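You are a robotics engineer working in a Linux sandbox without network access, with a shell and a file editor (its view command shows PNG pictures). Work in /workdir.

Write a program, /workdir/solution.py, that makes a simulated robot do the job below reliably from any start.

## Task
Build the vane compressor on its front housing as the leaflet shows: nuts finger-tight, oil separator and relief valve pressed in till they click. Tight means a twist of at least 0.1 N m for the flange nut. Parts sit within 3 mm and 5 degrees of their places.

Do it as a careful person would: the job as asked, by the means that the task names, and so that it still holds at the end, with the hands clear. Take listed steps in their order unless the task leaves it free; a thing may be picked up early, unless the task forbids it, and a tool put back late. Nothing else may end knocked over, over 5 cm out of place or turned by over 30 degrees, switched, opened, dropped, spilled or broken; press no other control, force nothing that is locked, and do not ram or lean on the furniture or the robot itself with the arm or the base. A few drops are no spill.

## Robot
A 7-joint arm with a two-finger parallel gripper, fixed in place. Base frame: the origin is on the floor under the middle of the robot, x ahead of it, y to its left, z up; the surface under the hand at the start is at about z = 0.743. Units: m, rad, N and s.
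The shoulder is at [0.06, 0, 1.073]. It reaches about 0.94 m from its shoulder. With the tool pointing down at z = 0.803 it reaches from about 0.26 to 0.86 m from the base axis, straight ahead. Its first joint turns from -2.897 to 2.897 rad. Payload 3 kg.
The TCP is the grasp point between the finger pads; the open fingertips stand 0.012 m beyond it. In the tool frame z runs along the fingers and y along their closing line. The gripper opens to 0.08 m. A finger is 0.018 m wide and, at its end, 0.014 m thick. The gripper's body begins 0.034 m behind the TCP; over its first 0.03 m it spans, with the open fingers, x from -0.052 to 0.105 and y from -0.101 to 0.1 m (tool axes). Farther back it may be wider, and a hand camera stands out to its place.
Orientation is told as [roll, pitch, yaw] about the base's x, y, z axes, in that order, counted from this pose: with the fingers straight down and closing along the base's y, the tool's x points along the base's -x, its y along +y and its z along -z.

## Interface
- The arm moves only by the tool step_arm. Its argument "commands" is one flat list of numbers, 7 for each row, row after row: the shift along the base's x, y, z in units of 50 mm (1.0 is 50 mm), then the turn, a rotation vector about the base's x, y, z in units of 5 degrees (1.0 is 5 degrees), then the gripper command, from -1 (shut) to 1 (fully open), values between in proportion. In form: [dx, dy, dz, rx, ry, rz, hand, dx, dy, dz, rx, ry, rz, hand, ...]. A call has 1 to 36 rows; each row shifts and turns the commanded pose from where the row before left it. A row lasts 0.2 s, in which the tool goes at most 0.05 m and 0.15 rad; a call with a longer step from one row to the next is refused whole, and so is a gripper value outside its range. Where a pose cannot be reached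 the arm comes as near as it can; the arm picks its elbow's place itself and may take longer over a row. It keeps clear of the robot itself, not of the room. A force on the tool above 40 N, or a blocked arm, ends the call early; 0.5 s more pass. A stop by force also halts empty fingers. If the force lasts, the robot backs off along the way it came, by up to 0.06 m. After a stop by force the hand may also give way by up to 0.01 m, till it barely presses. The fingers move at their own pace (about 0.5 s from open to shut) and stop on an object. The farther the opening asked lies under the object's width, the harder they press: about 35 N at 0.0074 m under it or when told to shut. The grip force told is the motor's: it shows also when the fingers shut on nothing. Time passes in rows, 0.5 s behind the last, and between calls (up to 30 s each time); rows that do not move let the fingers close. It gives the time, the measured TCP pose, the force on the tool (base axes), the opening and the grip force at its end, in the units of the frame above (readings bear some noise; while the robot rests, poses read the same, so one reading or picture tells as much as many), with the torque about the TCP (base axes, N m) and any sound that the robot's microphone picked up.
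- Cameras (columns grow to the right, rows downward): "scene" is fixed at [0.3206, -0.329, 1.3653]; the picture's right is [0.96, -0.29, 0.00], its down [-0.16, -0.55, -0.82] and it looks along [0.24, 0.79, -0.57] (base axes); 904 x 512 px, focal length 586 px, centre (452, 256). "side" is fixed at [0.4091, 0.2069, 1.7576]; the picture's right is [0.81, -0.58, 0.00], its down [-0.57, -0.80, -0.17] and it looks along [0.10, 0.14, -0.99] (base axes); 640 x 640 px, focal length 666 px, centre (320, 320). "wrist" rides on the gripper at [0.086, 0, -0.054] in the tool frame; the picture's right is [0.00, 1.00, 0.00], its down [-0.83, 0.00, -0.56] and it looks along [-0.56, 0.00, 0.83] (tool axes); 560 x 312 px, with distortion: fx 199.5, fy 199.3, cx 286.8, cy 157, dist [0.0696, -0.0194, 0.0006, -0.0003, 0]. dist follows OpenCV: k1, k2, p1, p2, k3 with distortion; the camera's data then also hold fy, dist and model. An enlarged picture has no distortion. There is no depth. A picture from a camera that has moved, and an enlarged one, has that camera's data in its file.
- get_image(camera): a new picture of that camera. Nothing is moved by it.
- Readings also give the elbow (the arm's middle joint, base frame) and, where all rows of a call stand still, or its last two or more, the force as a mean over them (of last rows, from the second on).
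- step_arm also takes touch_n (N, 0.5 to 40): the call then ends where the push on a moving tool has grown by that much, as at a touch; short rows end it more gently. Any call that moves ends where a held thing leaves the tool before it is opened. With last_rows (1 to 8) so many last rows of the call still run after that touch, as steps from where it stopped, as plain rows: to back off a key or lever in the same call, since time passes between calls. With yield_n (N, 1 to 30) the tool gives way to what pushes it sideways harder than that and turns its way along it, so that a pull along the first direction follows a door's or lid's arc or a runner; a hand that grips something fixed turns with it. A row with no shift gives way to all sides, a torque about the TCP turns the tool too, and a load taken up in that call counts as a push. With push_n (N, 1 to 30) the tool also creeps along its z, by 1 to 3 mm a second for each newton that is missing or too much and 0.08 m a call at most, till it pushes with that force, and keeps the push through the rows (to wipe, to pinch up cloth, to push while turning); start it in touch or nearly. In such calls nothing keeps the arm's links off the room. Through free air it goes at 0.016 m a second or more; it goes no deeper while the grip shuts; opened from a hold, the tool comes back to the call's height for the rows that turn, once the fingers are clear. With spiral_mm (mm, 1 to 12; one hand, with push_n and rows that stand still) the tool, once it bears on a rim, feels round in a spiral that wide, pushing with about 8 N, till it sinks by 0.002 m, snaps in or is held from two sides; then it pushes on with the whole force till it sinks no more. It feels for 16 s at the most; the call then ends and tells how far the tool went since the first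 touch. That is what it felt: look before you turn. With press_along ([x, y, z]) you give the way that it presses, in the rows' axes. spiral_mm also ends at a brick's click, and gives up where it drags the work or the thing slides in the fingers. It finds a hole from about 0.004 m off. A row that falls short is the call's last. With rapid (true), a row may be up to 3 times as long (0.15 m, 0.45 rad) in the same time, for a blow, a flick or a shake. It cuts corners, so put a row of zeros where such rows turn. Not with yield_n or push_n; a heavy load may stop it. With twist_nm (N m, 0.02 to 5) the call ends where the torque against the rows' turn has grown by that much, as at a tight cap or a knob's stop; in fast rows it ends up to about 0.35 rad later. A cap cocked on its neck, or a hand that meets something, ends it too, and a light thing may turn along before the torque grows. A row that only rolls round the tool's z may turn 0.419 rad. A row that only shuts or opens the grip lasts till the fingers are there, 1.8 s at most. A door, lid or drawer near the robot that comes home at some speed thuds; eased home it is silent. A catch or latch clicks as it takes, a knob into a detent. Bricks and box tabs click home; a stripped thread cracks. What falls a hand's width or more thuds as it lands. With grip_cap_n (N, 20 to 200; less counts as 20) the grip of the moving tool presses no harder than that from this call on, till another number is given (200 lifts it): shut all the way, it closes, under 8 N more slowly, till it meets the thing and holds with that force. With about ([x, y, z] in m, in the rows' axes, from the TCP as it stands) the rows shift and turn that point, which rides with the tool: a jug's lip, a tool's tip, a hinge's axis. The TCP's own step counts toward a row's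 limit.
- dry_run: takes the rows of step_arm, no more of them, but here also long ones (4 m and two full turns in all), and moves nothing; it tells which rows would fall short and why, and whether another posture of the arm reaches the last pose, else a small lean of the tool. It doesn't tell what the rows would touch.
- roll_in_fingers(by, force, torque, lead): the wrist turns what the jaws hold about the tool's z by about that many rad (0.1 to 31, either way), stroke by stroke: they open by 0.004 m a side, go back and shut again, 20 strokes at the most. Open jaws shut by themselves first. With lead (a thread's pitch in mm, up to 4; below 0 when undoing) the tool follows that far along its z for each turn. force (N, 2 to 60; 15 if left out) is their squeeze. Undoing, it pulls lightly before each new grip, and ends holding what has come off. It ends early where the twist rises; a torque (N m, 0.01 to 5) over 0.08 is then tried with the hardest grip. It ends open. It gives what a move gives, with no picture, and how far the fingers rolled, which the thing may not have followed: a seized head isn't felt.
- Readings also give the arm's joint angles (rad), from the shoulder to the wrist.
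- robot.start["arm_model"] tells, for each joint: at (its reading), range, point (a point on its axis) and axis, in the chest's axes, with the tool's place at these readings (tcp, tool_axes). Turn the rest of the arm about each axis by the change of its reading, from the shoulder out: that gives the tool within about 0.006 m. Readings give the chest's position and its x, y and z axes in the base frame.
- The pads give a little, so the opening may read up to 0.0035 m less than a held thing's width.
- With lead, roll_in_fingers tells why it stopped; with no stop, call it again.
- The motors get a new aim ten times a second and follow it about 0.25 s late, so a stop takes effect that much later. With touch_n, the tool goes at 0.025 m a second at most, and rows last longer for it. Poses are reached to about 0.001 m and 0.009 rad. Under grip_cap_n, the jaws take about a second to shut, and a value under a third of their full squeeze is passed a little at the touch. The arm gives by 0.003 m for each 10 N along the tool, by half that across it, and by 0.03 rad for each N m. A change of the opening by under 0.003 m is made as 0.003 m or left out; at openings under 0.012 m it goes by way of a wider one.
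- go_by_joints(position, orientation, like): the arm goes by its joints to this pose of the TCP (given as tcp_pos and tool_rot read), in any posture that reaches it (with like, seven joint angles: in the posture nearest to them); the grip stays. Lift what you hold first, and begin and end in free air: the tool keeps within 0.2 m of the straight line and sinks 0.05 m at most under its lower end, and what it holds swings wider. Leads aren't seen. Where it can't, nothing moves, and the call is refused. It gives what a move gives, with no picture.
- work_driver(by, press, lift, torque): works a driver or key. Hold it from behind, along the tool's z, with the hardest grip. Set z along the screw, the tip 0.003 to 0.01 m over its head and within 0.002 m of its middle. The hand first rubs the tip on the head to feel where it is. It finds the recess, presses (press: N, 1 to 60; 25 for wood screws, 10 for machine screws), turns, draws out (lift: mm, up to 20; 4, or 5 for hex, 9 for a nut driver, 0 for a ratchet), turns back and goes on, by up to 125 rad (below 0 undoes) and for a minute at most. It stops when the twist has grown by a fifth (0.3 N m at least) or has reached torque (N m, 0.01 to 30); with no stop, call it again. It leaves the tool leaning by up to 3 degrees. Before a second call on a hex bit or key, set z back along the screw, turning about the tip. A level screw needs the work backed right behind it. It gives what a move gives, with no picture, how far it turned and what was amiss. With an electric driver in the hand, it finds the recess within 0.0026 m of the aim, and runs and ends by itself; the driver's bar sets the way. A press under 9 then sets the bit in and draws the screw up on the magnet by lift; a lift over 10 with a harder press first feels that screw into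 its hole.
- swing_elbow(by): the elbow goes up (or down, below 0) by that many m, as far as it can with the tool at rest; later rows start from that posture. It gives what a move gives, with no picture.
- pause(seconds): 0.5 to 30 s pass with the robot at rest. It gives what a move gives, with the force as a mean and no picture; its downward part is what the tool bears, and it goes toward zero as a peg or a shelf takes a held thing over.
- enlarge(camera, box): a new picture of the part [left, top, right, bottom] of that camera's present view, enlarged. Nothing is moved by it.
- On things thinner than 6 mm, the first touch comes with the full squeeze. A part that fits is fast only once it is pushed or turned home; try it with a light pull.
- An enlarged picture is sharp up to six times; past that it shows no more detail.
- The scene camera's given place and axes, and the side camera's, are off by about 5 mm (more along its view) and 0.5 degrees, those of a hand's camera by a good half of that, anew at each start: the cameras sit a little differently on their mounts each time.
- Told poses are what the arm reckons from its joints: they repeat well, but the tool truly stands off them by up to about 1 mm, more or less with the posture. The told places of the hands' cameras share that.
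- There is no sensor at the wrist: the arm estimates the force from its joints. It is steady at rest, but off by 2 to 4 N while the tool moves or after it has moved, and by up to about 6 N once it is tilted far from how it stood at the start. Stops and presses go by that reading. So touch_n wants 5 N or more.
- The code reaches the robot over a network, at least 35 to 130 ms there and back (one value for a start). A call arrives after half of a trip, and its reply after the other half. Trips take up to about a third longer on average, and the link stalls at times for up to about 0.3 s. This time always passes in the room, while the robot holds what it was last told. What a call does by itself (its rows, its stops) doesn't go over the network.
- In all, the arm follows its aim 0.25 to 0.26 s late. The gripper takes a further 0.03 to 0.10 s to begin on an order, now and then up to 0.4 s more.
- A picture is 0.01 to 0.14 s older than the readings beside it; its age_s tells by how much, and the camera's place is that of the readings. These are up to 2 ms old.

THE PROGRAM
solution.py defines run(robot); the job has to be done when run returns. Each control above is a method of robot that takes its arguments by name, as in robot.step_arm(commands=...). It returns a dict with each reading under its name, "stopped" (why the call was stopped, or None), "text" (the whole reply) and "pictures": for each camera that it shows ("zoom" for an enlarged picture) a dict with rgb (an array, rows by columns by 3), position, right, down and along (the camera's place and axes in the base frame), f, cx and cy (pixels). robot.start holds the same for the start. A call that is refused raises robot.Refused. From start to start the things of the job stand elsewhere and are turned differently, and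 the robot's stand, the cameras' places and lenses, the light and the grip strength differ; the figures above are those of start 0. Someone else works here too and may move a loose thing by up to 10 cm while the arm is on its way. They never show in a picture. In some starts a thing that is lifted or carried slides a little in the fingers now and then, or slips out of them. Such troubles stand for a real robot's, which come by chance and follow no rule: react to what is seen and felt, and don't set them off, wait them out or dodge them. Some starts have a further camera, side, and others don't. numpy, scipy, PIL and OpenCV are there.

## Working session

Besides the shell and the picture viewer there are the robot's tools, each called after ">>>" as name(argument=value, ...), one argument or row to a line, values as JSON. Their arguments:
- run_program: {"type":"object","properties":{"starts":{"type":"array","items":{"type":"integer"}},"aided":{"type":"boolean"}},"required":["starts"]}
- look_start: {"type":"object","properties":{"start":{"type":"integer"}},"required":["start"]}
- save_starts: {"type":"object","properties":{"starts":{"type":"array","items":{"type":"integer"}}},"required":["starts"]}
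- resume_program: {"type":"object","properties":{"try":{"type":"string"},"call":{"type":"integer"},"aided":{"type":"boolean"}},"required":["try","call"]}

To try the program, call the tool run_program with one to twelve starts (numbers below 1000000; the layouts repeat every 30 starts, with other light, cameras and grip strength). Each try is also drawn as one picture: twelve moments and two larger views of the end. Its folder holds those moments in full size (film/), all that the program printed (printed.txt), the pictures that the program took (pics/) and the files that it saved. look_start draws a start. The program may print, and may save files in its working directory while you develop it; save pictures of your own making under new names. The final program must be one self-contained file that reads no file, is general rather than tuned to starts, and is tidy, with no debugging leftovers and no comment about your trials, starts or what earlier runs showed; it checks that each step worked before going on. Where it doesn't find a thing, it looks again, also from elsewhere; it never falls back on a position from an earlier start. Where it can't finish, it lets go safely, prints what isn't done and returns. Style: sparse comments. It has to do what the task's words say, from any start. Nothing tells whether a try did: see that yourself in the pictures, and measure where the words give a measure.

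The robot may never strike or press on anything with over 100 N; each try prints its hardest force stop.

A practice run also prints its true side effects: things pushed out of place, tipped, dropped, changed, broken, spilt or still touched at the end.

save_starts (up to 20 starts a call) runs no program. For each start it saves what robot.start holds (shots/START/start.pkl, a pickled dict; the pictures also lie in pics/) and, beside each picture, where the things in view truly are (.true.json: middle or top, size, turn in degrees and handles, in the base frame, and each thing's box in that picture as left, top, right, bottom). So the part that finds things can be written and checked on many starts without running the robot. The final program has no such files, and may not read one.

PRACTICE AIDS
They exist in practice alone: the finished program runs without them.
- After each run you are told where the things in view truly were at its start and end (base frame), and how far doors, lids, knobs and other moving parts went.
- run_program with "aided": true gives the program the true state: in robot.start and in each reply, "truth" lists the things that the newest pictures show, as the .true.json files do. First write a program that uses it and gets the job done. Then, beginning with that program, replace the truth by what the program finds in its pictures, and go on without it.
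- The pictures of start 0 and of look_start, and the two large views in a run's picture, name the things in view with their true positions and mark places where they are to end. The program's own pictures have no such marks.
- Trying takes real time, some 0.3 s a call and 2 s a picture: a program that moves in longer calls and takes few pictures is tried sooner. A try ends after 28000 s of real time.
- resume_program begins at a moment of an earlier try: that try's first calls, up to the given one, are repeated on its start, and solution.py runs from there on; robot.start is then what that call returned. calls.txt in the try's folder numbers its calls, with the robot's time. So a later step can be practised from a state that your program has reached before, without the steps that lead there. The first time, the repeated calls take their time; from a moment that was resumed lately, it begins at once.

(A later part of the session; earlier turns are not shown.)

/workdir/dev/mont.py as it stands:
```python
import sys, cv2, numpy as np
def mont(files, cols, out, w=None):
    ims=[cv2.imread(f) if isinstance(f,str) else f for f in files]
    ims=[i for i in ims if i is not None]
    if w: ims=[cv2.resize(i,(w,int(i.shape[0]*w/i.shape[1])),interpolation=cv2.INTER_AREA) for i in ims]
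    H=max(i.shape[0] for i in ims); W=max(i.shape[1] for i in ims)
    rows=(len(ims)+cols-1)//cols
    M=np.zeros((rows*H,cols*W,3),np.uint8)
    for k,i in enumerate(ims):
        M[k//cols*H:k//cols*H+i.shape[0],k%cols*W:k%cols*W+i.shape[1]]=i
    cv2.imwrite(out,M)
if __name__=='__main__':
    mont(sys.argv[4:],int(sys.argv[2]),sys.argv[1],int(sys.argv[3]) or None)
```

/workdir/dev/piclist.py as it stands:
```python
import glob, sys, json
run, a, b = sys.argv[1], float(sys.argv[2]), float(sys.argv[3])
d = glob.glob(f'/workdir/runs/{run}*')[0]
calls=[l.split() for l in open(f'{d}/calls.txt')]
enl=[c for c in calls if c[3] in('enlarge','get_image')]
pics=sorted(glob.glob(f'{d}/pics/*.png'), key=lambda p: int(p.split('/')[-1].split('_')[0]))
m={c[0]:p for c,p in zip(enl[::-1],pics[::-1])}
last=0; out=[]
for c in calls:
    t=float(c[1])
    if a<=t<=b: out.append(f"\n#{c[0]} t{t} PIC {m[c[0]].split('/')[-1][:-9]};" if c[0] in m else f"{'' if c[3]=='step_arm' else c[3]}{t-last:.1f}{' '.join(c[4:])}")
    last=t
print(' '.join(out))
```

View /tmp/m2.png

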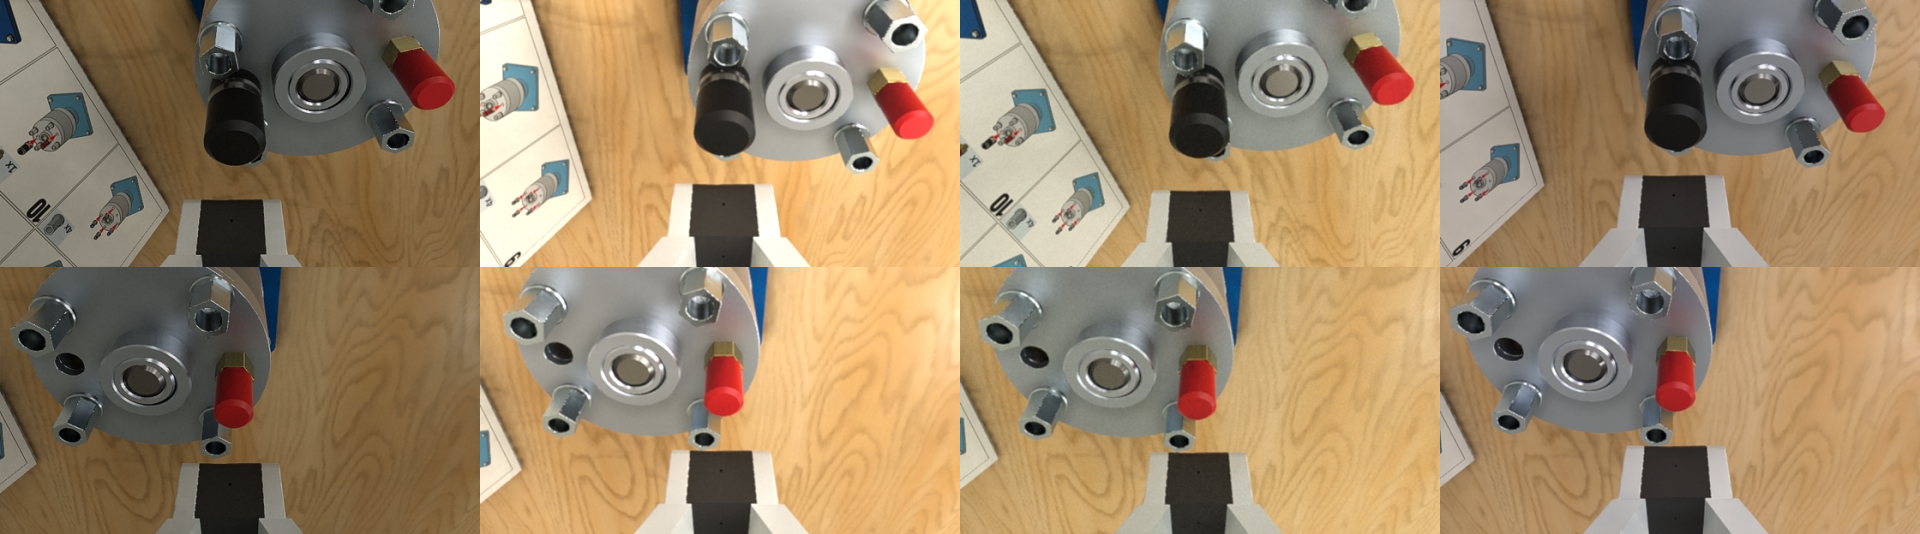

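>>> run_program(
  starts=[1537,1572,1613,1648],
)

```text
start 1537: the program ran to its end; ended at 1252 s after 727 calls; force stops 0; side effects: none; picture: runs/068_start1537/film.png
truly, at the start (base frame, m): needle bearing middle [0.251, 0.787, 0.754], turned -58.0 degrees; needle bearing middle [0.392, 0.745, 0.754], turned 137.0 degrees; oval cylinder middle [0.361, 0.313, 0.766], turned 2.0 degrees; slotted rotor middle [0.729, 0.441, 0.798], turned -98.0 degrees; vane middle [0.562, 0.342, 0.771], turned 40.0 degrees; vane middle [0.579, 0.322, 0.771], turned 40.0 degrees; vane middle [0.596, 0.302, 0.771], turned 40.0 degrees; vane middle [0.613, 0.282, 0.771], turned 40.0 degrees; vane middle [0.63, 0.263, 0.771], turned 40.0 degrees; valve sleeve middle [0.436, 0.241, 0.766], turned -110.0 degrees; valve sleeve middle [0.526, 0.641, 0.766], turned 2.0 degrees; end plate middle [0.331, 0.554, 0.759], turned -127.0 degrees; flange nut middle [0.39, 0.487, 0.755], turned -73.0 degrees; flange nut middle [0.451, 0.361, 0.755], turned 143.0 degrees; flange nut middle [0.464, 0.418, 0.755], turned -57.0 degrees; flange nut middle [0.478, 0.332, 0.755], turned -50.0 degrees
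truly, at the end (base frame, m): needle bearing middle [0.533, 0.504, 0.8], turned 25.0 degrees; needle bearing middle [0.533, 0.504, 0.867], turned 148.0 degrees; oval cylinder middle [0.533, 0.504, 0.828], turned -50.0 degrees; slotted rotor middle [0.533, 0.504, 0.822], turned -121.0 degrees; vane middle [0.545, 0.518, 0.828], turned 24.0 degrees; vane middle [0.55, 0.497, 0.828], turned -47.0 degrees; vane middle [0.532, 0.486, 0.828], turned -119.0 degrees; vane middle [0.516, 0.5, 0.828], turned 167.0 degrees; vane middle [0.524, 0.519, 0.828], turned 95.0 degrees; valve sleeve middle [0.563, 0.53, 0.828], turned 52.0 degrees; valve sleeve middle [0.503, 0.479, 0.828], turned 82.0 degrees; end plate middle [0.533, 0.504, 0.861], turned -50.0 degrees; flange nut middle [0.543, 0.544, 0.871], turned -56.0 degrees; flange nut middle [0.492, 0.511, 0.871], turned 122.0 degrees; flange nut middle [0.573, 0.508, 0.871], turned -56.0 degrees; flange nut middle [0.533, 0.463, 0.871], turned -57.0 degrees
the needle bearing is no longer where it was
The compressor is built.

start 1572: the program ran to its end; ended at 1765 s after 990 calls; force stops 0; side effects: none; picture: runs/068_start1572/film.png
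truly, at the start (base frame, m): needle bearing middle [0.457, 0.376, 0.74], turned -12.0 degrees; needle bearing middle [0.575, 0.662, 0.74], turned 179.0 degrees; oval cylinder middle [0.266, 0.688, 0.752], turned 34.0 degrees; slotted rotor middle [0.529, 0.284, 0.784], turned -10.0 degrees; vane middle [0.631, 0.412, 0.757], turned 66.0 degrees; vane middle [0.655, 0.401, 0.757], turned 66.0 degrees; vane middle [0.678, 0.391, 0.757], turned 66.0 degrees; vane middle [0.702, 0.38, 0.757], turned 66.0 degrees; vane middle [0.726, 0.37, 0.757], turned 66.0 degrees; valve sleeve middle [0.42, 0.458, 0.752], turned -64.0 degrees; valve sleeve middle [0.399, 0.583, 0.752], turned 90.0 degrees; end plate middle [0.426, 0.767, 0.745], turned -45.0 degrees; flange nut middle [0.36, 0.566, 0.741], turned 54.0 degrees; flange nut middle [0.377, 0.676, 0.741], turned -20.0 degrees; flange nut middle [0.502, 0.465, 0.741], turned 16.0 degrees; flange nut middle [0.418, 0.417, 0.741], turned 49.0 degrees
truly, at the end (base frame, m): needle bearing middle [0.526, 0.572, 0.786], turned -124.0 degrees; needle bearing middle [0.526, 0.572, 0.852], turned 122.0 degrees; oval cylinder middle [0.525, 0.571, 0.814], turned -40.0 degrees; slotted rotor middle [0.526, 0.571, 0.808], turned 104.0 degrees; vane middle [0.535, 0.587, 0.814], turned -147.0 degrees; vane middle [0.527, 0.553, 0.814], turned -112.0 degrees; vane middle [0.509, 0.564, 0.814], turned 176.0 degrees; vane middle [0.514, 0.585, 0.814], turned 104.0 degrees; vane middle [0.544, 0.567, 0.814], turned -39.0 degrees; valve sleeve middle [0.551, 0.602, 0.814], turned -96.0 degrees; valve sleeve middle [0.5, 0.541, 0.814], turned 84.0 degrees; end plate middle [0.526, 0.572, 0.847], turned -40.0 degrees; flange nut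 middle [0.532, 0.531, 0.857], turned 67.0 degrees; flange nut middle [0.565, 0.582, 0.857], turned 6.0 degrees; flange nut middle [0.484, 0.571, 0.857], turned 7.0 degrees; flange nut middle [0.529, 0.612, 0.857], turned 66.0 degrees
the needle bearing lay where the fingers cannot take it
the needle bearing lay where the fingers cannot take it
the oval cylinder is no longer where it was
the slotted rotor slipped out of the fingers
the slotted rotor lay where the fingers cannot take it
the slotted rotor lay where the fingers cannot take it
the slotted rotor lay where the fingers cannot take it
the vane slipped out of the fingers
the vane lay where the fingers cannot take it
the vane slipped out of the fingers
the end plate is no longer where it was
The compressor is built.

start 1613: the program ran to its end; ended at 1201 s after 691 calls; force stops 0; side effects: none; picture: runs/068_start1613/film.png
truly, at the start (base frame, m): needle bearing middle [0.46, 0.632, 0.744], turned 131.0 degrees; needle bearing middle [0.52, 0.551, 0.744], turned -173.0 degrees; oval cylinder middle [0.382, 0.555, 0.756], turned -45.0 degrees; slotted rotor middle [0.614, 0.124, 0.788], turned 114.0 degrees; vane middle [0.611, 0.282, 0.761], turned 33.0 degrees; vane middle [0.626, 0.26, 0.761], turned 33.0 degrees; vane middle [0.64, 0.238, 0.761], turned 33.0 degrees; vane middle [0.654, 0.217, 0.761], turned 33.0 degrees; vane middle [0.669, 0.195, 0.761], turned 33.0 degrees; valve sleeve middle [0.618, 0.35, 0.756], turned 76.0 degrees; valve sleeve middle [0.422, 0.229, 0.756], turned -10.0 degrees; end plate middle [0.31, 0.716, 0.749], turned 171.0 degrees; flange nut middle [0.391, 0.457, 0.745], turned -43.0 degrees; flange nut middle [0.388, 0.376, 0.745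], turned -54.0 degrees; flange nut middle [0.446, 0.355, 0.745], turned -26.0 degrees; flange nut middle [0.497, 0.315, 0.745], turned 28.0 degrees
truly, at the end (base frame, m): needle bearing middle [0.548, 0.42, 0.856], turned 134.0 degrees; needle bearing middle [0.548, 0.419, 0.79], turned 165.0 degrees; oval cylinder middle [0.548, 0.42, 0.818], turned -57.0 degrees; slotted rotor middle [0.548, 0.42, 0.812], turned 160.0 degrees; vane middle [0.561, 0.432, 0.818], turned -164.0 degrees; vane middle [0.563, 0.411, 0.818], turned -56.0 degrees; vane middle [0.544, 0.402, 0.818], turned -127.0 degrees; vane middle [0.53, 0.418, 0.818], turned 160.0 degrees; vane middle [0.54, 0.436, 0.818], turned 88.0 degrees; valve sleeve middle [0.581, 0.441, 0.818], turned 57.0 degrees; valve sleeve middle [0.515, 0.398, 0.818], turned -10.0 degrees; end plate middle [0.548, 0.42, 0.851], turned -57.0 degrees; flange nut middle [0.543, 0.379, 0.861], turned -13.0 degrees; flange nut middle [0.589, 0.418, 0.861], turned -75.0 degrees; flange nut middle [0.508, 0.431, 0.861], turned -14.0 degrees; flange nut middle [0.563, 0.457, 0.861], turned 45.0 degrees
the slotted rotor is no longer where it was
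The compressor is built.

start 1648: the program ran to its end; ended at 1174 s after 688 calls; force stops 0; side effects: none; picture: runs/068_start1648/film.png
truly, at the start (base frame, m): needle bearing middle [0.529, 0.214, 0.753], turned 8.0 degrees; needle bearing middle [0.794, 0.056, 0.753], turned -159.0 degrees; oval cylinder middle [0.447, 0.046, 0.766], turned -35.0 degrees; slotted rotor middle [0.72, -0.1, 0.798], turned -137.0 degrees; vane middle [0.61, -0.128, 0.77], turned -4.0 degrees; vane middle [0.609, -0.154, 0.77], turned -4.0 degrees; vane middle [0.607, -0.18, 0.77], turned -4.0 degrees; vane middle [0.605, -0.206, 0.77], turned -4.0 degrees; vane middle [0.604, -0.231, 0.77], turned -4.0 degrees; valve sleeve middle [0.566, -0.311, 0.765], turned -138.0 degrees; valve sleeve middle [0.64, -0.315, 0.765], turned 159.0 degrees; end plate middle [0.724, 0.182, 0.759], turned -138.0 degrees; flange nut middle [0.611, 0.208, 0.755], turned 65.0 degrees; flange nut middle [0.597, 0.158, 0.755], turned -49.0 degrees; flange nut middle [0.562, 0.032, 0.755], turned -73.0 degrees; flange nut middle [0.553, -0.027, 0.755], turned 7.0 degrees
truly, at the end (base frame, m): needle bearing middle [0.683, 0.02, 0.866], turned 8.0 degrees; needle bearing middle [0.683, 0.02, 0.8], turned -20.0 degrees; oval cylinder middle [0.683, 0.02, 0.828], turned -98.0 degrees; slotted rotor middle [0.683, 0.02, 0.822], turned -98.0 degrees; vane middle [0.701, 0.019, 0.827], turned -26.0 degrees; vane middle [0.688, 0.001, 0.827], turned -97.0 degrees; vane middle [0.668, 0.009, 0.827], turned -170.0 degrees; vane middle [0.689, 0.037, 0.827], turned 45.0 degrees; vane middle [0.668, 0.03, 0.827], turned 118.0 degrees; valve sleeve middle [0.644, 0.025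, 0.827], turned 30.0 degrees; valve sleeve middle [0.722, 0.014, 0.827], turned -20.0 degrees; end plate middle [0.683, 0.02, 0.861], turned -98.0 degrees; flange nut middle [0.713, -0.009, 0.871], turned 70.0 degrees; flange nut middle [0.652, -0.008, 0.871], turned -51.0 degrees; flange nut middle [0.661, 0.054, 0.871], turned -51.0 degrees; flange nut middle [0.719, 0.038, 0.871], turned 9.0 degrees
the needle bearing is no longer where it was
The compressor is built.
```

```bash
cd /workdir/dev; grep -n "^VANE" -A2 ../solution.py; PYTHONPATH=.:$PYTHONPATH python3 mont.py /tmp/m2.png 4 480 $(for r in ../runs/068_*; do ls $r/pics/*.png | sort -t/ -k5 -n | tail -1; done) $(for r in ../runs/068_*; do ls $r/pics/*.png | sort -t/ -k5 -n | tail -5 | head -1; done) $(for r in ../runs/068_*; do ls $r/film/* | sort -V | tail -1; done)
```

```text
317:VANE = Shape('vane', [Box((-8, -2, 0), (8, 2, 39.4), BLACK, radius=0.9)], fold=2, two_way=True)
318-SLEEVE = Shape(
319-    'valve sleeve', [Lathe([(5.5, 0), (6.5, 1), (6.5, 38.4), (5.5, 39.4)], BRASS)],
```

View /tmp/m2.png

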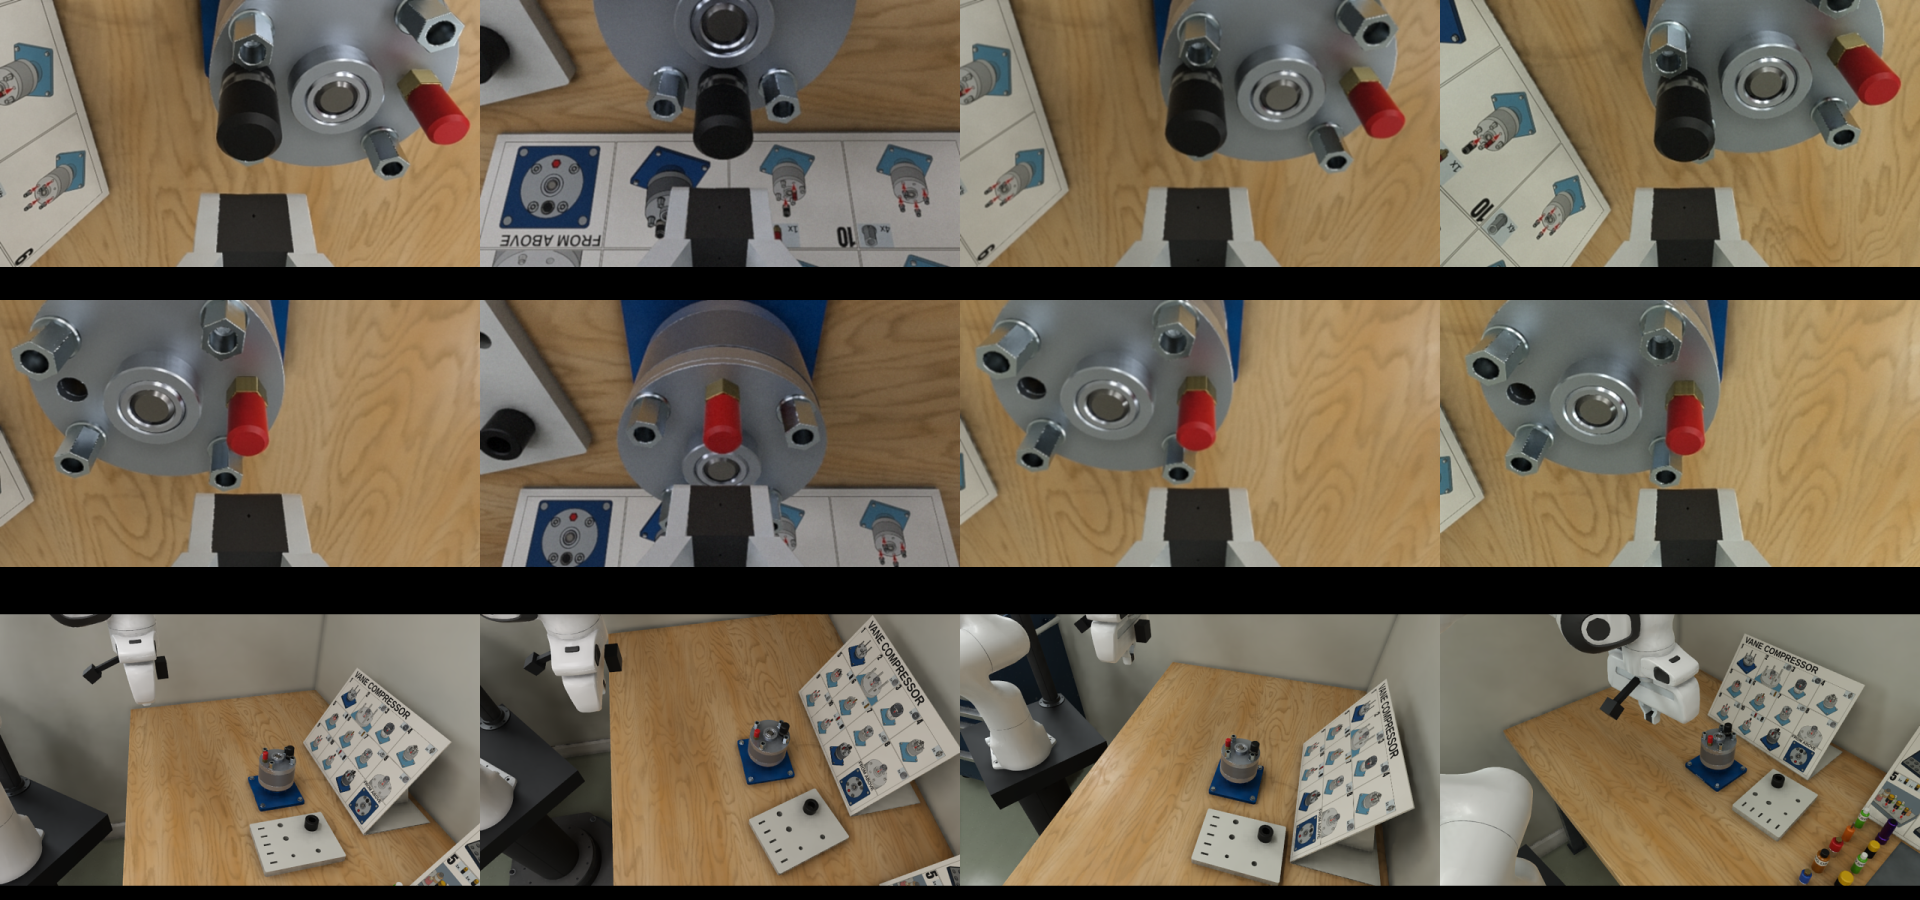

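>>> run_program(
  starts=[1671,1700,1736,1773],
)

```text
start 1671: the program ran to its end; ended at 1102 s after 666 calls; force stops 0; side effects: none; picture: runs/069_start1671/film.png
truly, at the start (base frame, m): needle bearing middle [0.355, 0.768, 0.747], turned -156.0 degrees; needle bearing middle [0.155, 0.58, 0.747], turned -29.0 degrees; oval cylinder middle [0.164, 0.443, 0.759], turned 154.0 degrees; slotted rotor middle [0.394, 0.383, 0.791], turned -162.0 degrees; vane middle [0.464, 0.441, 0.764], turned 57.0 degrees; vane middle [0.486, 0.427, 0.764], turned 57.0 degrees; vane middle [0.508, 0.412, 0.764], turned 57.0 degrees; vane middle [0.529, 0.398, 0.764], turned 57.0 degrees; vane middle [0.551, 0.384, 0.764], turned 57.0 degrees; valve sleeve middle [0.312, 0.361, 0.759], turned -149.0 degrees; valve sleeve middle [0.631, 0.585, 0.759], turned 50.0 degrees; end plate middle [0.208, 0.718, 0.752], turned -116.0 degrees; flange nut middle [0.239, 0.539, 0.748], turned -127.0 degrees; flange nut middle [0.238, 0.603, 0.748], turned -15.0 degrees; flange nut middle [0.44, 0.497, 0.748], turned -24.0 degrees; flange nut middle [0.278, 0.513, 0.748], turned 152.0 degrees
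truly, at the end (base frame, m): needle bearing middle [0.375, 0.615, 0.793], turned 10.0 degrees; needle bearing middle [0.375, 0.616, 0.859], turned -25.0 degrees; oval cylinder middle [0.375, 0.616, 0.821], turned -35.0 degrees; slotted rotor middle [0.375, 0.616, 0.815], turned -177.0 degrees; vane middle [0.393, 0.613, 0.821], turned -32.0 degrees; vane middle [0.378, 0.598, 0.821], turned -104.0 degrees; vane middle [0.359, 0.607, 0.821], turned -177.0 degrees; vane middle [0.362, 0.628, 0.821], turned 111.0 degrees; vane middle [0.383, 0.632, 0.821], turned 39.0 degrees; valve sleeve middle [0.398, 0.648, 0.821], turned -9.0 degrees; valve sleeve middle [0.352, 0.583, 0.821], turned -15.0 degrees; end plate middle [0.375, 0.616, 0.854], turned -35.0 degrees; flange nut middle [0.385, 0.575, 0.864], turned -109.0 degrees; flange nut middle [0.413, 0.629, 0.864], turned 13.0 degrees; flange nut middle [0.375, 0.656, 0.864], turned -49.0 degrees; flange nut middle [0.334, 0.612, 0.864], turned 132.0 degrees
The compressor is built.

start 1700: the program ran to its end; ended at 1101 s after 655 calls; force stops 0; side effects: none; picture: runs/069_start1700/film.png
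truly, at the start (base frame, m): needle bearing middle [0.496, 0.213, 0.75], turned 17.0 degrees; needle bearing middle [0.57, 0.172, 0.75], turned -79.0 degrees; oval cylinder middle [0.61, 0.37, 0.762], turned 72.0 degrees; slotted rotor middle [0.739, 0.032, 0.794], turned -147.0 degrees; vane middle [0.6, -0.116, 0.767], turned 12.0 degrees; vane middle [0.606, -0.142, 0.767], turned 12.0 degrees; vane middle [0.611, -0.167, 0.767], turned 12.0 degrees; vane middle [0.617, -0.192, 0.767], turned 12.0 degrees; vane middle [0.622, -0.218, 0.767], turned 12.0 degrees; valve sleeve middle [0.491, -0.097, 0.762], turned 155.0 degrees; valve sleeve middle [0.524, -0.096, 0.762], turned -93.0 degrees; end plate middle [0.695, 0.201, 0.755], turned -38.0 degrees; flange nut middle [0.473, 0.08, 0.751], turned -118.0 degrees; flange nut middle [0.47, 0.039, 0.751], turned -63.0 degrees; flange nut middle [0.521, 0.111, 0.751], turned -118.0 degrees; flange nut middle [0.532, 0.009, 0.751], turned -99.0 degrees
truly, at the end (base frame, m): needle bearing middle [0.636, 0.056, 0.862], turned 11.0 degrees; needle bearing middle [0.636, 0.056, 0.796], turned -54.0 degrees; oval cylinder middle [0.636, 0.056, 0.824], turned -85.0 degrees; slotted rotor middle [0.636, 0.056, 0.818], turned -149.0 degrees; vane middle [0.652, 0.063, 0.824], turned -5.0 degrees; vane middle [0.647, 0.042, 0.824], turned -76.0 degrees; vane middle [0.626, 0.041, 0.824], turned -148.0 degrees; vane middle [0.634, 0.074, 0.824], turned 67.0 degrees; vane middle [0.618, 0.06, 0.824], turned 139.0 degrees; valve sleeve middle [0.596, 0.053, 0.824], turned 159.0 degrees; valve sleeve middle [0.675, 0.06, 0.824], turned 31.0 degrees; end plate middle [0.636, 0.056, 0.857], turned -85.0 degrees; flange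 nut middle [0.67, 0.035, 0.867], turned -160.0 degrees; flange nut middle [0.606, 0.085, 0.867], turned -39.0 degrees; flange nut middle [0.667, 0.082, 0.867], turned -100.0 degrees; flange nut middle [0.611, 0.023, 0.867], turned -98.0 degrees
The compressor is built.

start 1736: the program ran to its end; ended at 1506 s after 888 calls; force stops 8, the hardest at 66 N; side effects: none; picture: runs/069_start1736/film.png
truly, at the start (base frame, m): needle bearing middle [0.79, 0.302, 0.756], turned -88.0 degrees; needle bearing middle [0.672, 0.551, 0.756], turned 40.0 degrees; oval cylinder middle [0.454, 0.361, 0.768], turned -39.0 degrees; slotted rotor middle [0.808, -0.047, 0.8], turned -151.0 degrees; vane middle [0.591, -0.028, 0.773], turned -26.0 degrees; vane middle [0.579, -0.052, 0.773], turned -26.0 degrees; vane middle [0.568, -0.075, 0.773], turned -26.0 degrees; vane middle [0.556, -0.098, 0.773], turned -26.0 degrees; vane middle [0.545, -0.122, 0.773], turned -26.0 degrees; valve sleeve middle [0.511, 0.182, 0.768], turned 65.0 degrees; valve sleeve middle [0.511, 0.133, 0.768], turned -71.0 degrees; end plate middle [0.623, 0.329, 0.761], turned 73.0 degrees; flange nut middle [0.569, 0.231, 0.757], turned -54.0 degrees; flange nut middle [0.669, 0.238, 0.757], turned 19.0 degrees; flange nut middle [0.55, 0.114, 0.757], turned -87.0 degrees; flange nut middle [0.559, 0.054, 0.757], turned -53.0 degrees
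truly, at the end (base frame, m): needle bearing middle [0.677, 0.132, 0.803], turned 76.0 degrees; needle bearing middle [0.677, 0.133, 0.869], turned 35.0 degrees; oval cylinder middle [0.676, 0.132, 0.83], turned -85.0 degrees; slotted rotor middle [0.677, 0.133, 0.824], turned -156.0 degrees; vane middle [0.694, 0.137, 0.83], turned -11.0 degrees; vane middle [0.686, 0.117, 0.83], turned -82.0 degrees; vane middle [0.665, 0.118, 0.83], turned -155.0 degrees; vane middle [0.66, 0.139, 0.83], turned 133.0 degrees; vane middle [0.678, 0.151, 0.83], turned -119.0 degrees; valve sleeve middle [0.715, 0.136, 0.83], turned 48.0 degrees; valve sleeve middle [0.637, 0.129, 0.83], turned -76.0 degrees; end plate middle [0.676, 0.132, 0.863], turned -85.0 degrees; flange nut middle [0.712, 0.112, 0.873], turned -39.0 degrees; flange nut middle [0.708, 0.159, 0.873], turned -38.0 degrees; flange nut middle [0.653, 0.099, 0.873], turned 142.0 degrees; flange nut middle [0.647, 0.161, 0.873], turned -37.0 degrees
the flange nut slipped out of the fingers
the flange nut is not on its seat
stopped in row 5: the force on the tool passed its limit at 66 N (the readings are from after the stop); the commanded pose is now the measured one
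stopped in row 5: the force on the tool passed its limit at 41 N (the readings are from after the stop); the commanded pose is now the measured one
stopped in row 5: the force on the tool passed its limit at 42 N (the readings are from after the stop); the commanded pose is now the measured one
stopped in row 5: the force on the tool passed its limit at 41 N (the readings are from after the stop); the commanded pose is now the measured one
stopped in row 4: the force on the tool passed its limit at 42 N (the readings are from after the stop); the commanded pose is now the measured one
stopped in row 5: the force on the tool passed its limit at 42 N (the readings are from after the stop); the commanded pose is now the measured one
stopped in row 5: the force on the tool passed its limit at 42 N (the readings are from after the stop); the commanded pose is now the measured one
The compressor is built.

start 1773: the program ran to its end; ended at 1219 s after 762 calls; force stops 0; side effects: none; picture: runs/069_start1773/film.png
truly, at the start (base frame, m): needle bearing middle [0.229, 0.768, 0.757], turned -158.0 degrees; needle bearing middle [0.298, 0.801, 0.757], turned -61.0 degrees; oval cylinder middle [0.287, 0.478, 0.769], turned 24.0 degrees; slotted rotor middle [0.591, 0.602, 0.801], turned 34.0 degrees; vane middle [0.548, 0.438, 0.774], turned 49.0 degrees; vane middle [0.568, 0.421, 0.774], turned 49.0 degrees; vane middle [0.588, 0.404, 0.774], turned 49.0 degrees; vane middle [0.607, 0.387, 0.774], turned 49.0 degrees; vane middle [0.627, 0.37, 0.774], turned 49.0 degrees; valve sleeve middle [0.425, 0.412, 0.769], turned 112.0 degrees; valve sleeve middle [0.729, 0.376, 0.769], turned -80.0 degrees; end plate middle [0.391, 0.744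, 0.762], turned -49.0 degrees; flange nut middle [0.362, 0.653, 0.758], turned -122.0 degrees; flange nut middle [0.356, 0.578, 0.758], turned -36.0 degrees; flange nut middle [0.427, 0.489, 0.758], turned -23.0 degrees; flange nut middle [0.398, 0.546, 0.758], turned 39.0 degrees
truly, at the end (base frame, m): needle bearing middle [0.497, 0.616, 0.803], turned 112.0 degrees; needle bearing middle [0.497, 0.616, 0.87], turned -54.0 degrees; oval cylinder middle [0.497, 0.616, 0.831], turned -40.0 degrees; slotted rotor middle [0.497, 0.616, 0.825], turned 32.0 degrees; vane middle [0.507, 0.631, 0.831], turned 32.0 degrees; vane middle [0.515, 0.611, 0.831], turned -38.0 degrees; vane middle [0.499, 0.598, 0.831], turned -111.0 degrees; vane middle [0.481, 0.608, 0.831], turned 176.0 degrees; vane middle [0.485, 0.629, 0.831], turned 104.0 degrees; valve sleeve middle [0.522, 0.646, 0.831], turned 112.0 degrees; valve sleeve middle [0.471, 0.586, 0.831], turned 107.0 degrees; end plate middle [0.497, 0.615, 0.864], turned -40.0 degrees; flange nut middle [0.536, 0.626, 0.874], turned -168.0 degrees; flange nut middle [0.503, 0.575, 0.874], turned 11.0 degrees; flange nut middle [0.455, 0.615, 0.874], turned -49.0 degrees; flange nut middle [0.5, 0.656, 0.874], turned 72.0 degrees
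The compressor is built.
```

```bash
cd /workdir/dev; python3 piclist.py 069_start1736 690 1330 | cut -c1-260
```

```text
4.0 3.2 3.8 1.4 1.0 1.0 1.1 1.0 1.0 1.0 1.1 1.0 1.0 1.6 
#429 t713.1 PIC 475; 3.6 
#431 t716.8 PIC 477; 0.9 1.6 1.0 1.0 1.6 3.8 
#438 t726.8 PIC 484; 1.3 1.0 1.3 2.0 3.4 3.2 3.7 3.2 3.6 3.2 3.2 3.5 3.6 3.2 3.8 3.2 3.8 3.2 3.8 3.3 3.8 1.4 1.0 1.0 1.0 1.0 1.0 0.9 1.0 1.0 1.5 1.6 
#471 t803.7 PIC 519; 3.8 
#473 t807.6 PIC 521; 0.9 1.5 1.0 1.1 1.6 4.0 
#480 t817.8 PIC 528; 1.2 1.0 1.0 1.0 1.6 2.0 0.8 3.4 3.2 
#490 t833.1 PIC 539; dry_run0.6 1.4 3.8 
#494 t839.0 PIC 543; 4.4 
#496 t843.5 PIC 545; 
#497 t844.1 PIC 546; dry_run12.4 5.3 
#500 t861.9 PIC 549; 
#501 t863.0 PIC 550; dry_run0.9 3.2 
#504 t867.2 PIC 553; 14.0 
#506 t881.3 PIC 556; dry_run1.0 4.0 
#509 t886.4 PIC 559; dry_run10.1 4.9 
#512 t901.5 PIC 562; dry_run0.7 6.2 0.8 
#516 t909.3 PIC 566; 2.8 3.2 
#519 t915.4 PIC 569; 1.0 1.8 1.0 1.0 1.6 4.1 5.0 
#527 t931.0 PIC 578; 1.2 1.0 1.7 1.3 1.6 1.8 5.0 
#535 t944.7 PIC 586; 3.7 
#537 t948.5 PIC 588; 4.2 
#539 t952.8 PIC 590; 3.4 
#541 t956.3 PIC 592; 0.9 1.6 1.0 1.0 1.0 1.6 4.4 
#549 t967.9 PIC 600; 1.3 1.0 0.9 1.0 1.0 1.0 1.6 4.0 1.8 
#559 t981.6 PIC 611; 3.5 
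#561 t985.2 PIC 613; 1.3 1.0 1.0 1.0 1.0 1.0 1.7 4.0 1.8 
#571 t999.1 PIC 623; 1.2 1.0 1.0 1.0 1.0 1.0 1.4 4.1 1.8 
#581 t1012.7 PIC 633; 1.2 1.0 1.0 1.0 1.0 1.0 1.6 1.2 1.2 1.2 1.2 1.3 
#594 t1026.7 PIC 646; 1.2 1.0 1.0 1.0 1.0 1.0 1.5 4.1 1.9 
#604 t1040.5 PIC 657; 1.2 1.0 1.0 1.0 1.0 1.0 1.3 4.0 1.8 
#614 t1053.9 PIC 667; 1.2 1.0 1.0 1.0 1.0 1.0 1.5 4.0 1.8 
#624 t1067.5 PIC 677; 1.2 1.0 1.0 1.0 1.0 1.0 1.5 4.0 1.8 
#634 t1081.1 PIC 687; 1.2 1.0 1.0 1.1 1.0 1.0 1.5 1.2 1.2 0.8 1.2 
#646 t1093.5 PIC 700; 1.3 1.0 1.1 1.0 1.0 1.0 1.6 1.2 1.2 1.2 1.2 3.2 2.3 3.4 3.3 3.3 3.2 3.2 3.2 3.1 3.2 3.2 3.6 3.2 3.5 3.3 3.3 3.2 3.2 3.2 1.4 1.0 1.0 1.2 1.0 1.0 1.0 1.2 1.0 1.3 1.6 
#688 t1180.2 PIC 743; dry_run0.6 1.5 2.7 
#692 t1185.1 PIC 747; dry_run0.8 3.0 
#695 t1189.0 PIC 750; dry_run0.9 3.7 
#698 t1193.7 PIC 753; 2.0 
#700 t1195.8 PIC 755; 2.3 
#702 t1198.2 PIC 757; 2.1 
#704 t1200.4 PIC 759; 7.2 
#706 t1207.7 PIC 761; 9.2 
#708 t1217.0 PIC 764; 5.1 
#710 t1222.2 PIC 766; dry_run5.1 dry_run0.1 dry_run0.1 4.4 
#715 t1232.0 PIC 771; 1.1 1.6 1.0 1.0 1.0 1.6 dry_run0.2 4.2 
#724 t1243.8 PIC 780; 1.2 1.0 1.0 1.6 1.0 1.6 dry_run0.1 1.8 3.2 
#734 t1256.4 PIC 790; 3.8 
#736 t1260.3 PIC 792; 4.3 
#738 t1264.7 PIC 794; 3.0 
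#740 t1267.8 PIC 796; 0.9 1.6 1.0 1.0 1.0 1.0 1.6 4.4 
#749 t1280.4 PIC 805; 1.3 0.9 1.0 1.3 2.4 3.8 3.5 3.2 3.2 3.2 3.2 3.0 3.2 3.0 3.2 3.4 3.2 3.4
```

```bash
cd /workdir/dev; PYTHONPATH=.:$PYTHONPATH python3 mont.py /tmp/m2.png 5 384 $(for n in 521 528 539 543 566 569 578 586 592 600 611 613 623 633 646 657 677 687 700 743 747 771 780 796 805; do echo ../runs/069_start1736/pics/${n}_zoom.png; done); sed -n 815,862p ../solution.py
```

```text
        hand = float(np.clip(self.opening / 40 - 1, -1, 1))
        return [float(v) for a, b in zip([start] + poses, poses)
                for v in (*(b[:3, 3] - a[:3, 3]) / 50, *between(a, b) / (5 * DEG), hand)]

    def can_follow(self, poses):
        if all(strain(p) < 0.2 and norm(posture(p)[0]) < 0.2 for p in poses):
            return True
        try:
            reply = self.robot.dry_run(commands=self.rows(self.aim, poses[::-max(2, len(poses) // 30 + 1)][::-1]))
        except self.robot.Refused:
            return False
        return 'would fall short' not in reply

    def reaches(self, tool):
        if not self.can_follow(glide(self.aim, shift(z=40) @ tool, 40, 0.2, False) + [tool]):
            self.out_of_reach.append(tool)
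        return not self.fails_at(tool)

    def fails_at(self, tool):
        return any(norm(tool[:3, 3] - p[:3, 3]) < 30 and norm(between(tool, p)) < 0.15 for p in self.out_of_reach)

    def take(self, reading):
        self.reading = reading
        self.clicks += any(sound in str(reading.get('heard')) for sound in ('click', 'snap'))

    def follow(self, poses, **options):
        """Runs one row for each pose; True if a touch ended it."""
        for k in range(0, len(poses), 36):
            start, batch = self.aim, poses[k:k + 36]
            self.take(self.robot.step_arm(commands=self.rows(start, batch), **options))
            why = self.reading['stopped'] or ''
            self.wary |= 'passed its limit' in why
            if not why and self.is_off(batch[-1], 20):
                why, self.fell_short = 'the arm fell short', True
            touched = 'as was asked' in why
            if touched:
                way = unit(batch[-1][:3, 3] - start[:3, 3])
                self.aim = shift(*way * (way @ (self.pose[:3, 3] - batch[-1][:3, 3]))) @ batch[-1]
            else:
                self.aim = self.pose if why else batch[-1]
            if self.held and ('left the tool' in why or self.gap < 0.4 * self.held_gap):
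                raise Slipped(f'the {self.held.shape.name} slipped out of the fingers')
            if touched:
                return True
            if why:
                raise Blocked(why)
        return False
```

View /tmp/m2.png

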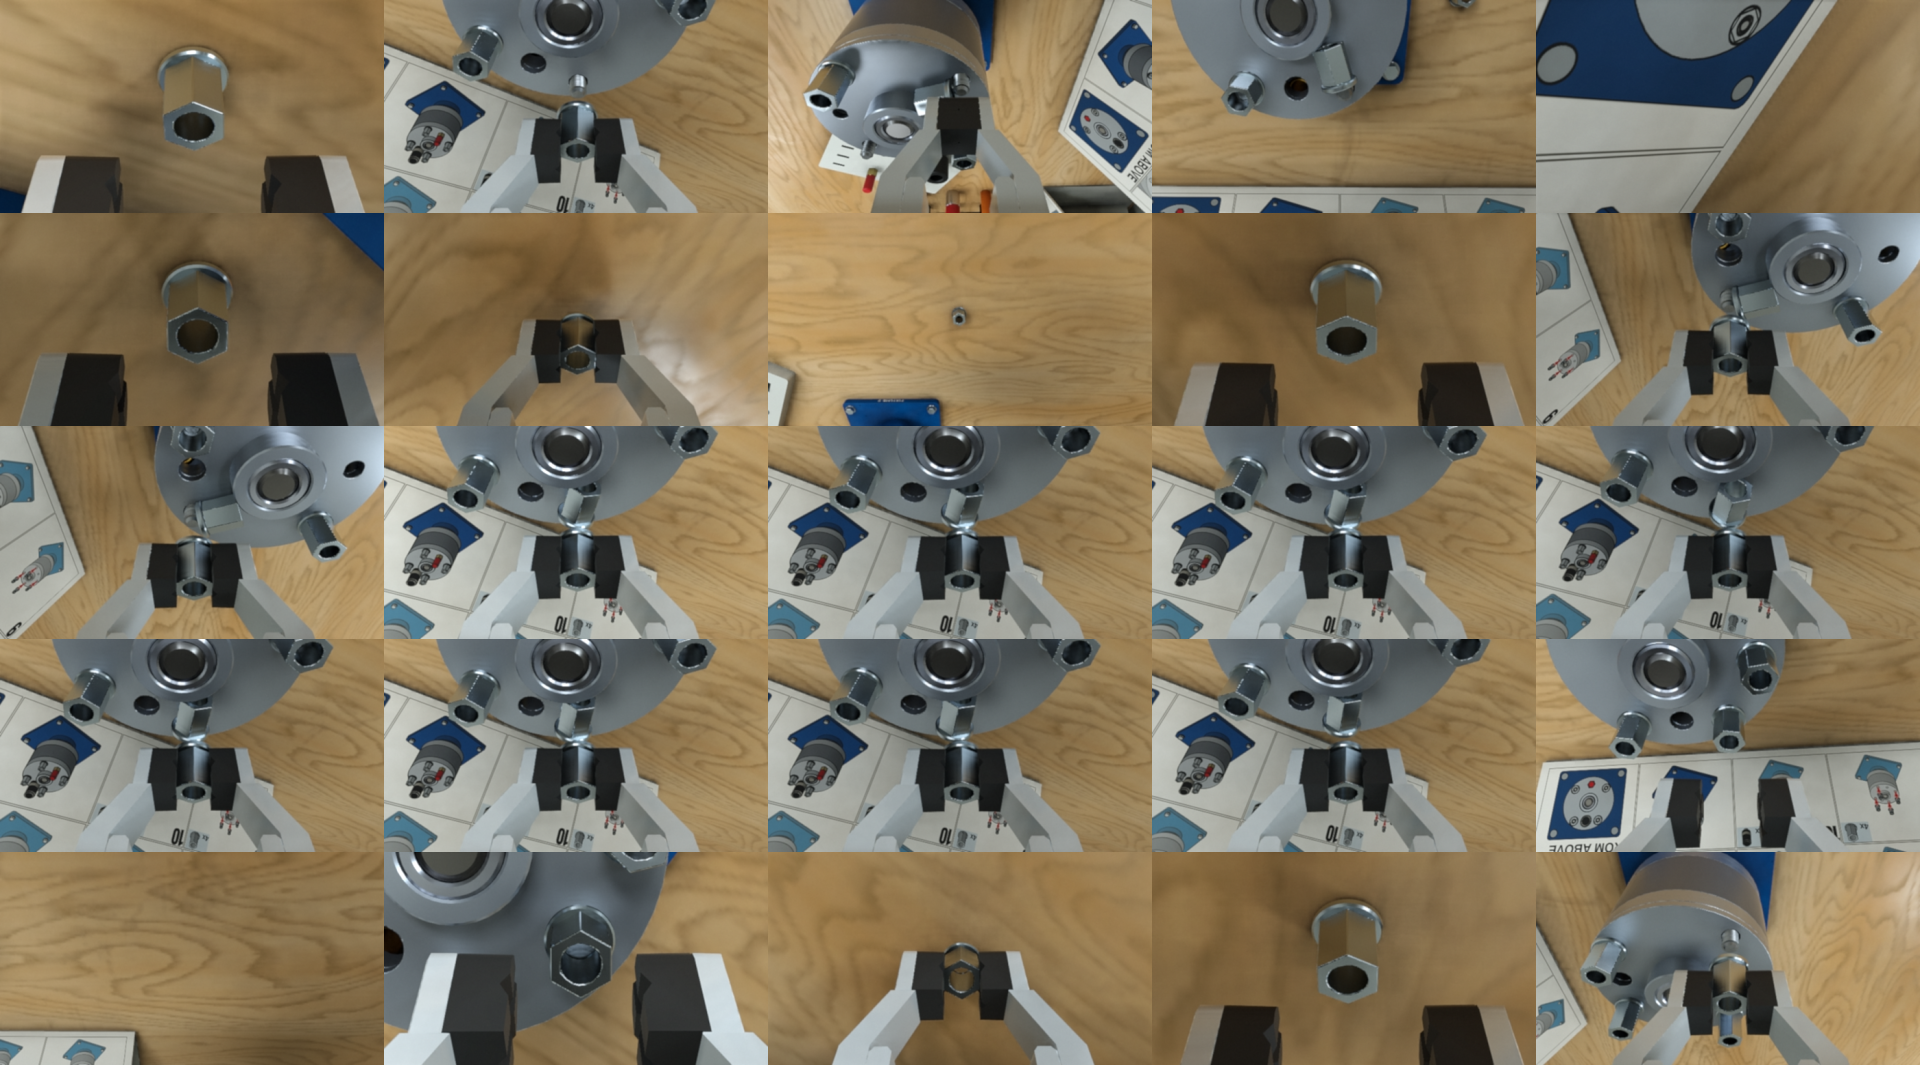

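```bash
cd /workdir; grep -n "^class \|^def \|    def " src/f_*.py | cut -c1-140; awk '/def find\(|def search\(|def seek\(/{p=1} p' src/f_*.py | grep -v DBG | head -150; grep -n "def fetch" -A42 solution.py
```

```text
24:def resting_stances(shape, height):
29:class Survey:
32:    def __init__(self, arm, bench):
36:    def on_table(self, x, y):
39:    def stand_over(self, point, distance, swerve=0.0, skip=()):
49:    def watch(self, point, radius, skip=(), distance=150):
64:    def overviews(self):
75:    def take_stock(self):
100:    def look_at_housing(self, swerve, lean, distance):
116:    def find_housing(self, view, turns=(0,)):
122:    def enter_housing(self, pose, views=(), slack=LEVEL):
128:    def calibrate(self, pose):
161:    def sweep(self, swerve, offset=(0, 0)):
167:    def enter_fixtures(self, overviews, views):
178:    def find_fixture(self, shape, stances, around, reach, overviews, views):
193:    def follow_tray(self):
209:    def is_free(self, shape, pose, skip=()):
218:    def enter_parts(self, candidates, views):
234:    def enter_clutter(self, views):
243:    def supports(self):
251:    def displaceable(self, shape):
255:    def suspects(self, shape, view, point, reach):
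257:        def can_lie(pose):
273:    def is_plausible(self, shape, pose, views):
282:    def fit_closely(self, suspect, views):
305:    def confirm(self, shape, pose):
317:    def search(self, shape, rounds):
333:    def search_near(self, shape, point):
336:        def rounds():
349:    def review(self, point):
359:    def search_everywhere(self, shape):
    def search(self, shape, rounds):
        """Enters the first suspect that a close look confirms."""
        refuted = []
        for suspects in rounds:
            known = len(refuted)
            for score, pose in sorted(suspects, key=lambda c: -c[0]):
                foot = np.append(apply(pose, shape.middle)[:2], shape.lowest(pose))
                fresh = all(norm(foot - spot) > 15 or score > earlier + 0.08 for earlier, spot in refuted)
                if fresh and score > 0.28 and len(refuted) < known + 2:
                    pose = self.confirm(shape, pose)
                    if pose is not None:
                        return self.bench.add(shape, pose)
                    refuted.append((score, foot))
        return None

    def search_near(self, shape, point):
        point, views = np.array([*point[:2], self.bench.table]), []

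        def rounds():
            for view in itertools.islice(self.watch(point, 120, self.bench.things, 270), 3):
                views.append(view)
                yield self.suspects(shape, view, point, 220)

        part = self.search(shape, rounds())
        if part or shape.paint == STEEL:
            return part
        spots = point + lattice(*[np.arange(-120, 121, 3)] * 2, np.arange(2, 135, 3))
        found = detect_askew(shape, views, spots, self.bench.others())
        return self.search(shape, [[(score, pose) for score, pose in found if self.is_plausible(shape, pose, views)]])

    def review(self, point):
        """Enters parts that have come to stand near a point unnoticed."""
        for view in itertools.islice(self.watch(point, 80, self.bench.things, 220), 2):
            for shape in filter(self.bench.loose, SCATTERED):
                stances = upright(shape, self.bench.table)
                for score, pose in detect(shape, view, stances, point, 110, screens=self.bench.others()):
                    if score > 0.55 and self.is_free(shape, pose) and self.is_plausible(shape, pose, [view]):
                        self.bench.add(shape, pose)

    def search_everywhere(self, shape):
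        looks = itertools.chain(self.sweep(0), self.sweep(1.6, (-95, -70)), self.sweep(-1.2, (-95, 60)))
        return self.search(shape, (self.suspects(shape, view, point, 160) for point, view in looks))
1918:    def fetch(self, seat):
1919-        """Takes up a part for the seat; returns the place to which this grasp can bring it."""
1920-        arm, shape = self.arm, seat.shape
1921-        lacking = len(self.bench.loose(shape)) < sum(step[0] is shape for step in STEPS[self.done:])
1922-        if lacking and shape in self.last_seen and self.survey.search_near(shape, self.last_seen[shape]):
1923-            del self.last_seen[shape]
1924-        if not self.bench.loose(shape) and not self.survey.search_everywhere(shape):
1925-            raise Unfinished(f'no {shape.name} is in sight')
1926-        plan = self.choose_plan(seat)
1927-        part = plan.part
1928-        part.setbacks += 1
1929-        self.planner.thwarted.append(plan.tool)
1930-        local = inv(part.pose) @ plan.tool
1931-        top = apply(part.pose, shape.feelers)[:, 2].max()
1932-        arm.travel(shift(z=top + 12 - FINGER.lowest(plan.tool)) @ plan.tool, plan.opening)
1933-        self.recheck(part)
1934-        tool = part.pose @ local
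1935-        awkward = strain(tool) > 1 or self.planner.crowding(tool, plan.opening, part) == np.inf
1936-        if awkward or norm(between(plan.tool, tool)) > 0.25:
1937-            raise Setback(f'the {shape.name} has moved')
1938-        if arm.follow(glide(arm.aim, placed(tool, [*tool[:2, 3], arm.aim[2, 3]]), 10)) or arm.move(tool, 5, touch_n=9):
1939-            if arm.pose[2, 3] > tool[2, 3] + 2:
1940-                self.survey.review(part.centre)
1941-                raise Setback(f'the fingers met something above the {shape.name}')
1942-        else:
1943-            arm.settle(tool, tolerance=0.8, tries=2)
1944-        with suppress(Blocked):
1945-            arm.grip(0)
1946-        if abs(arm.gap + 1 - plan.grasp.width) > 2:
1947-            if part.setbacks > 1 and arm.gap < 2:
1948-                self.miss(part, part.centre)
1949-            arm.grip(plan.opening)
1950-            raise Setback(f'the grip on the {shape.name} failed')
1951-        self.planner.thwarted.clear()
1952-        error = inv(tool) @ arm.pose
1953-        arm.grasp = plan.grasp.pose @ shift(error[0, 3], 0, error[2, 3]) @ turn(EY * error[0, 2])
1954-        arm.held, arm.held_gap, arm.clicks, self.width = part, arm.gap, 0, plan.grasp.width
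1955-        way = self.planner.way_clear(part)
1956-        if way.any():
1957-            arm.nudge(way, 3, touch_n=18)
1958-            arm.wary = True
1959-            arm.work_free()
1960-        else:
```

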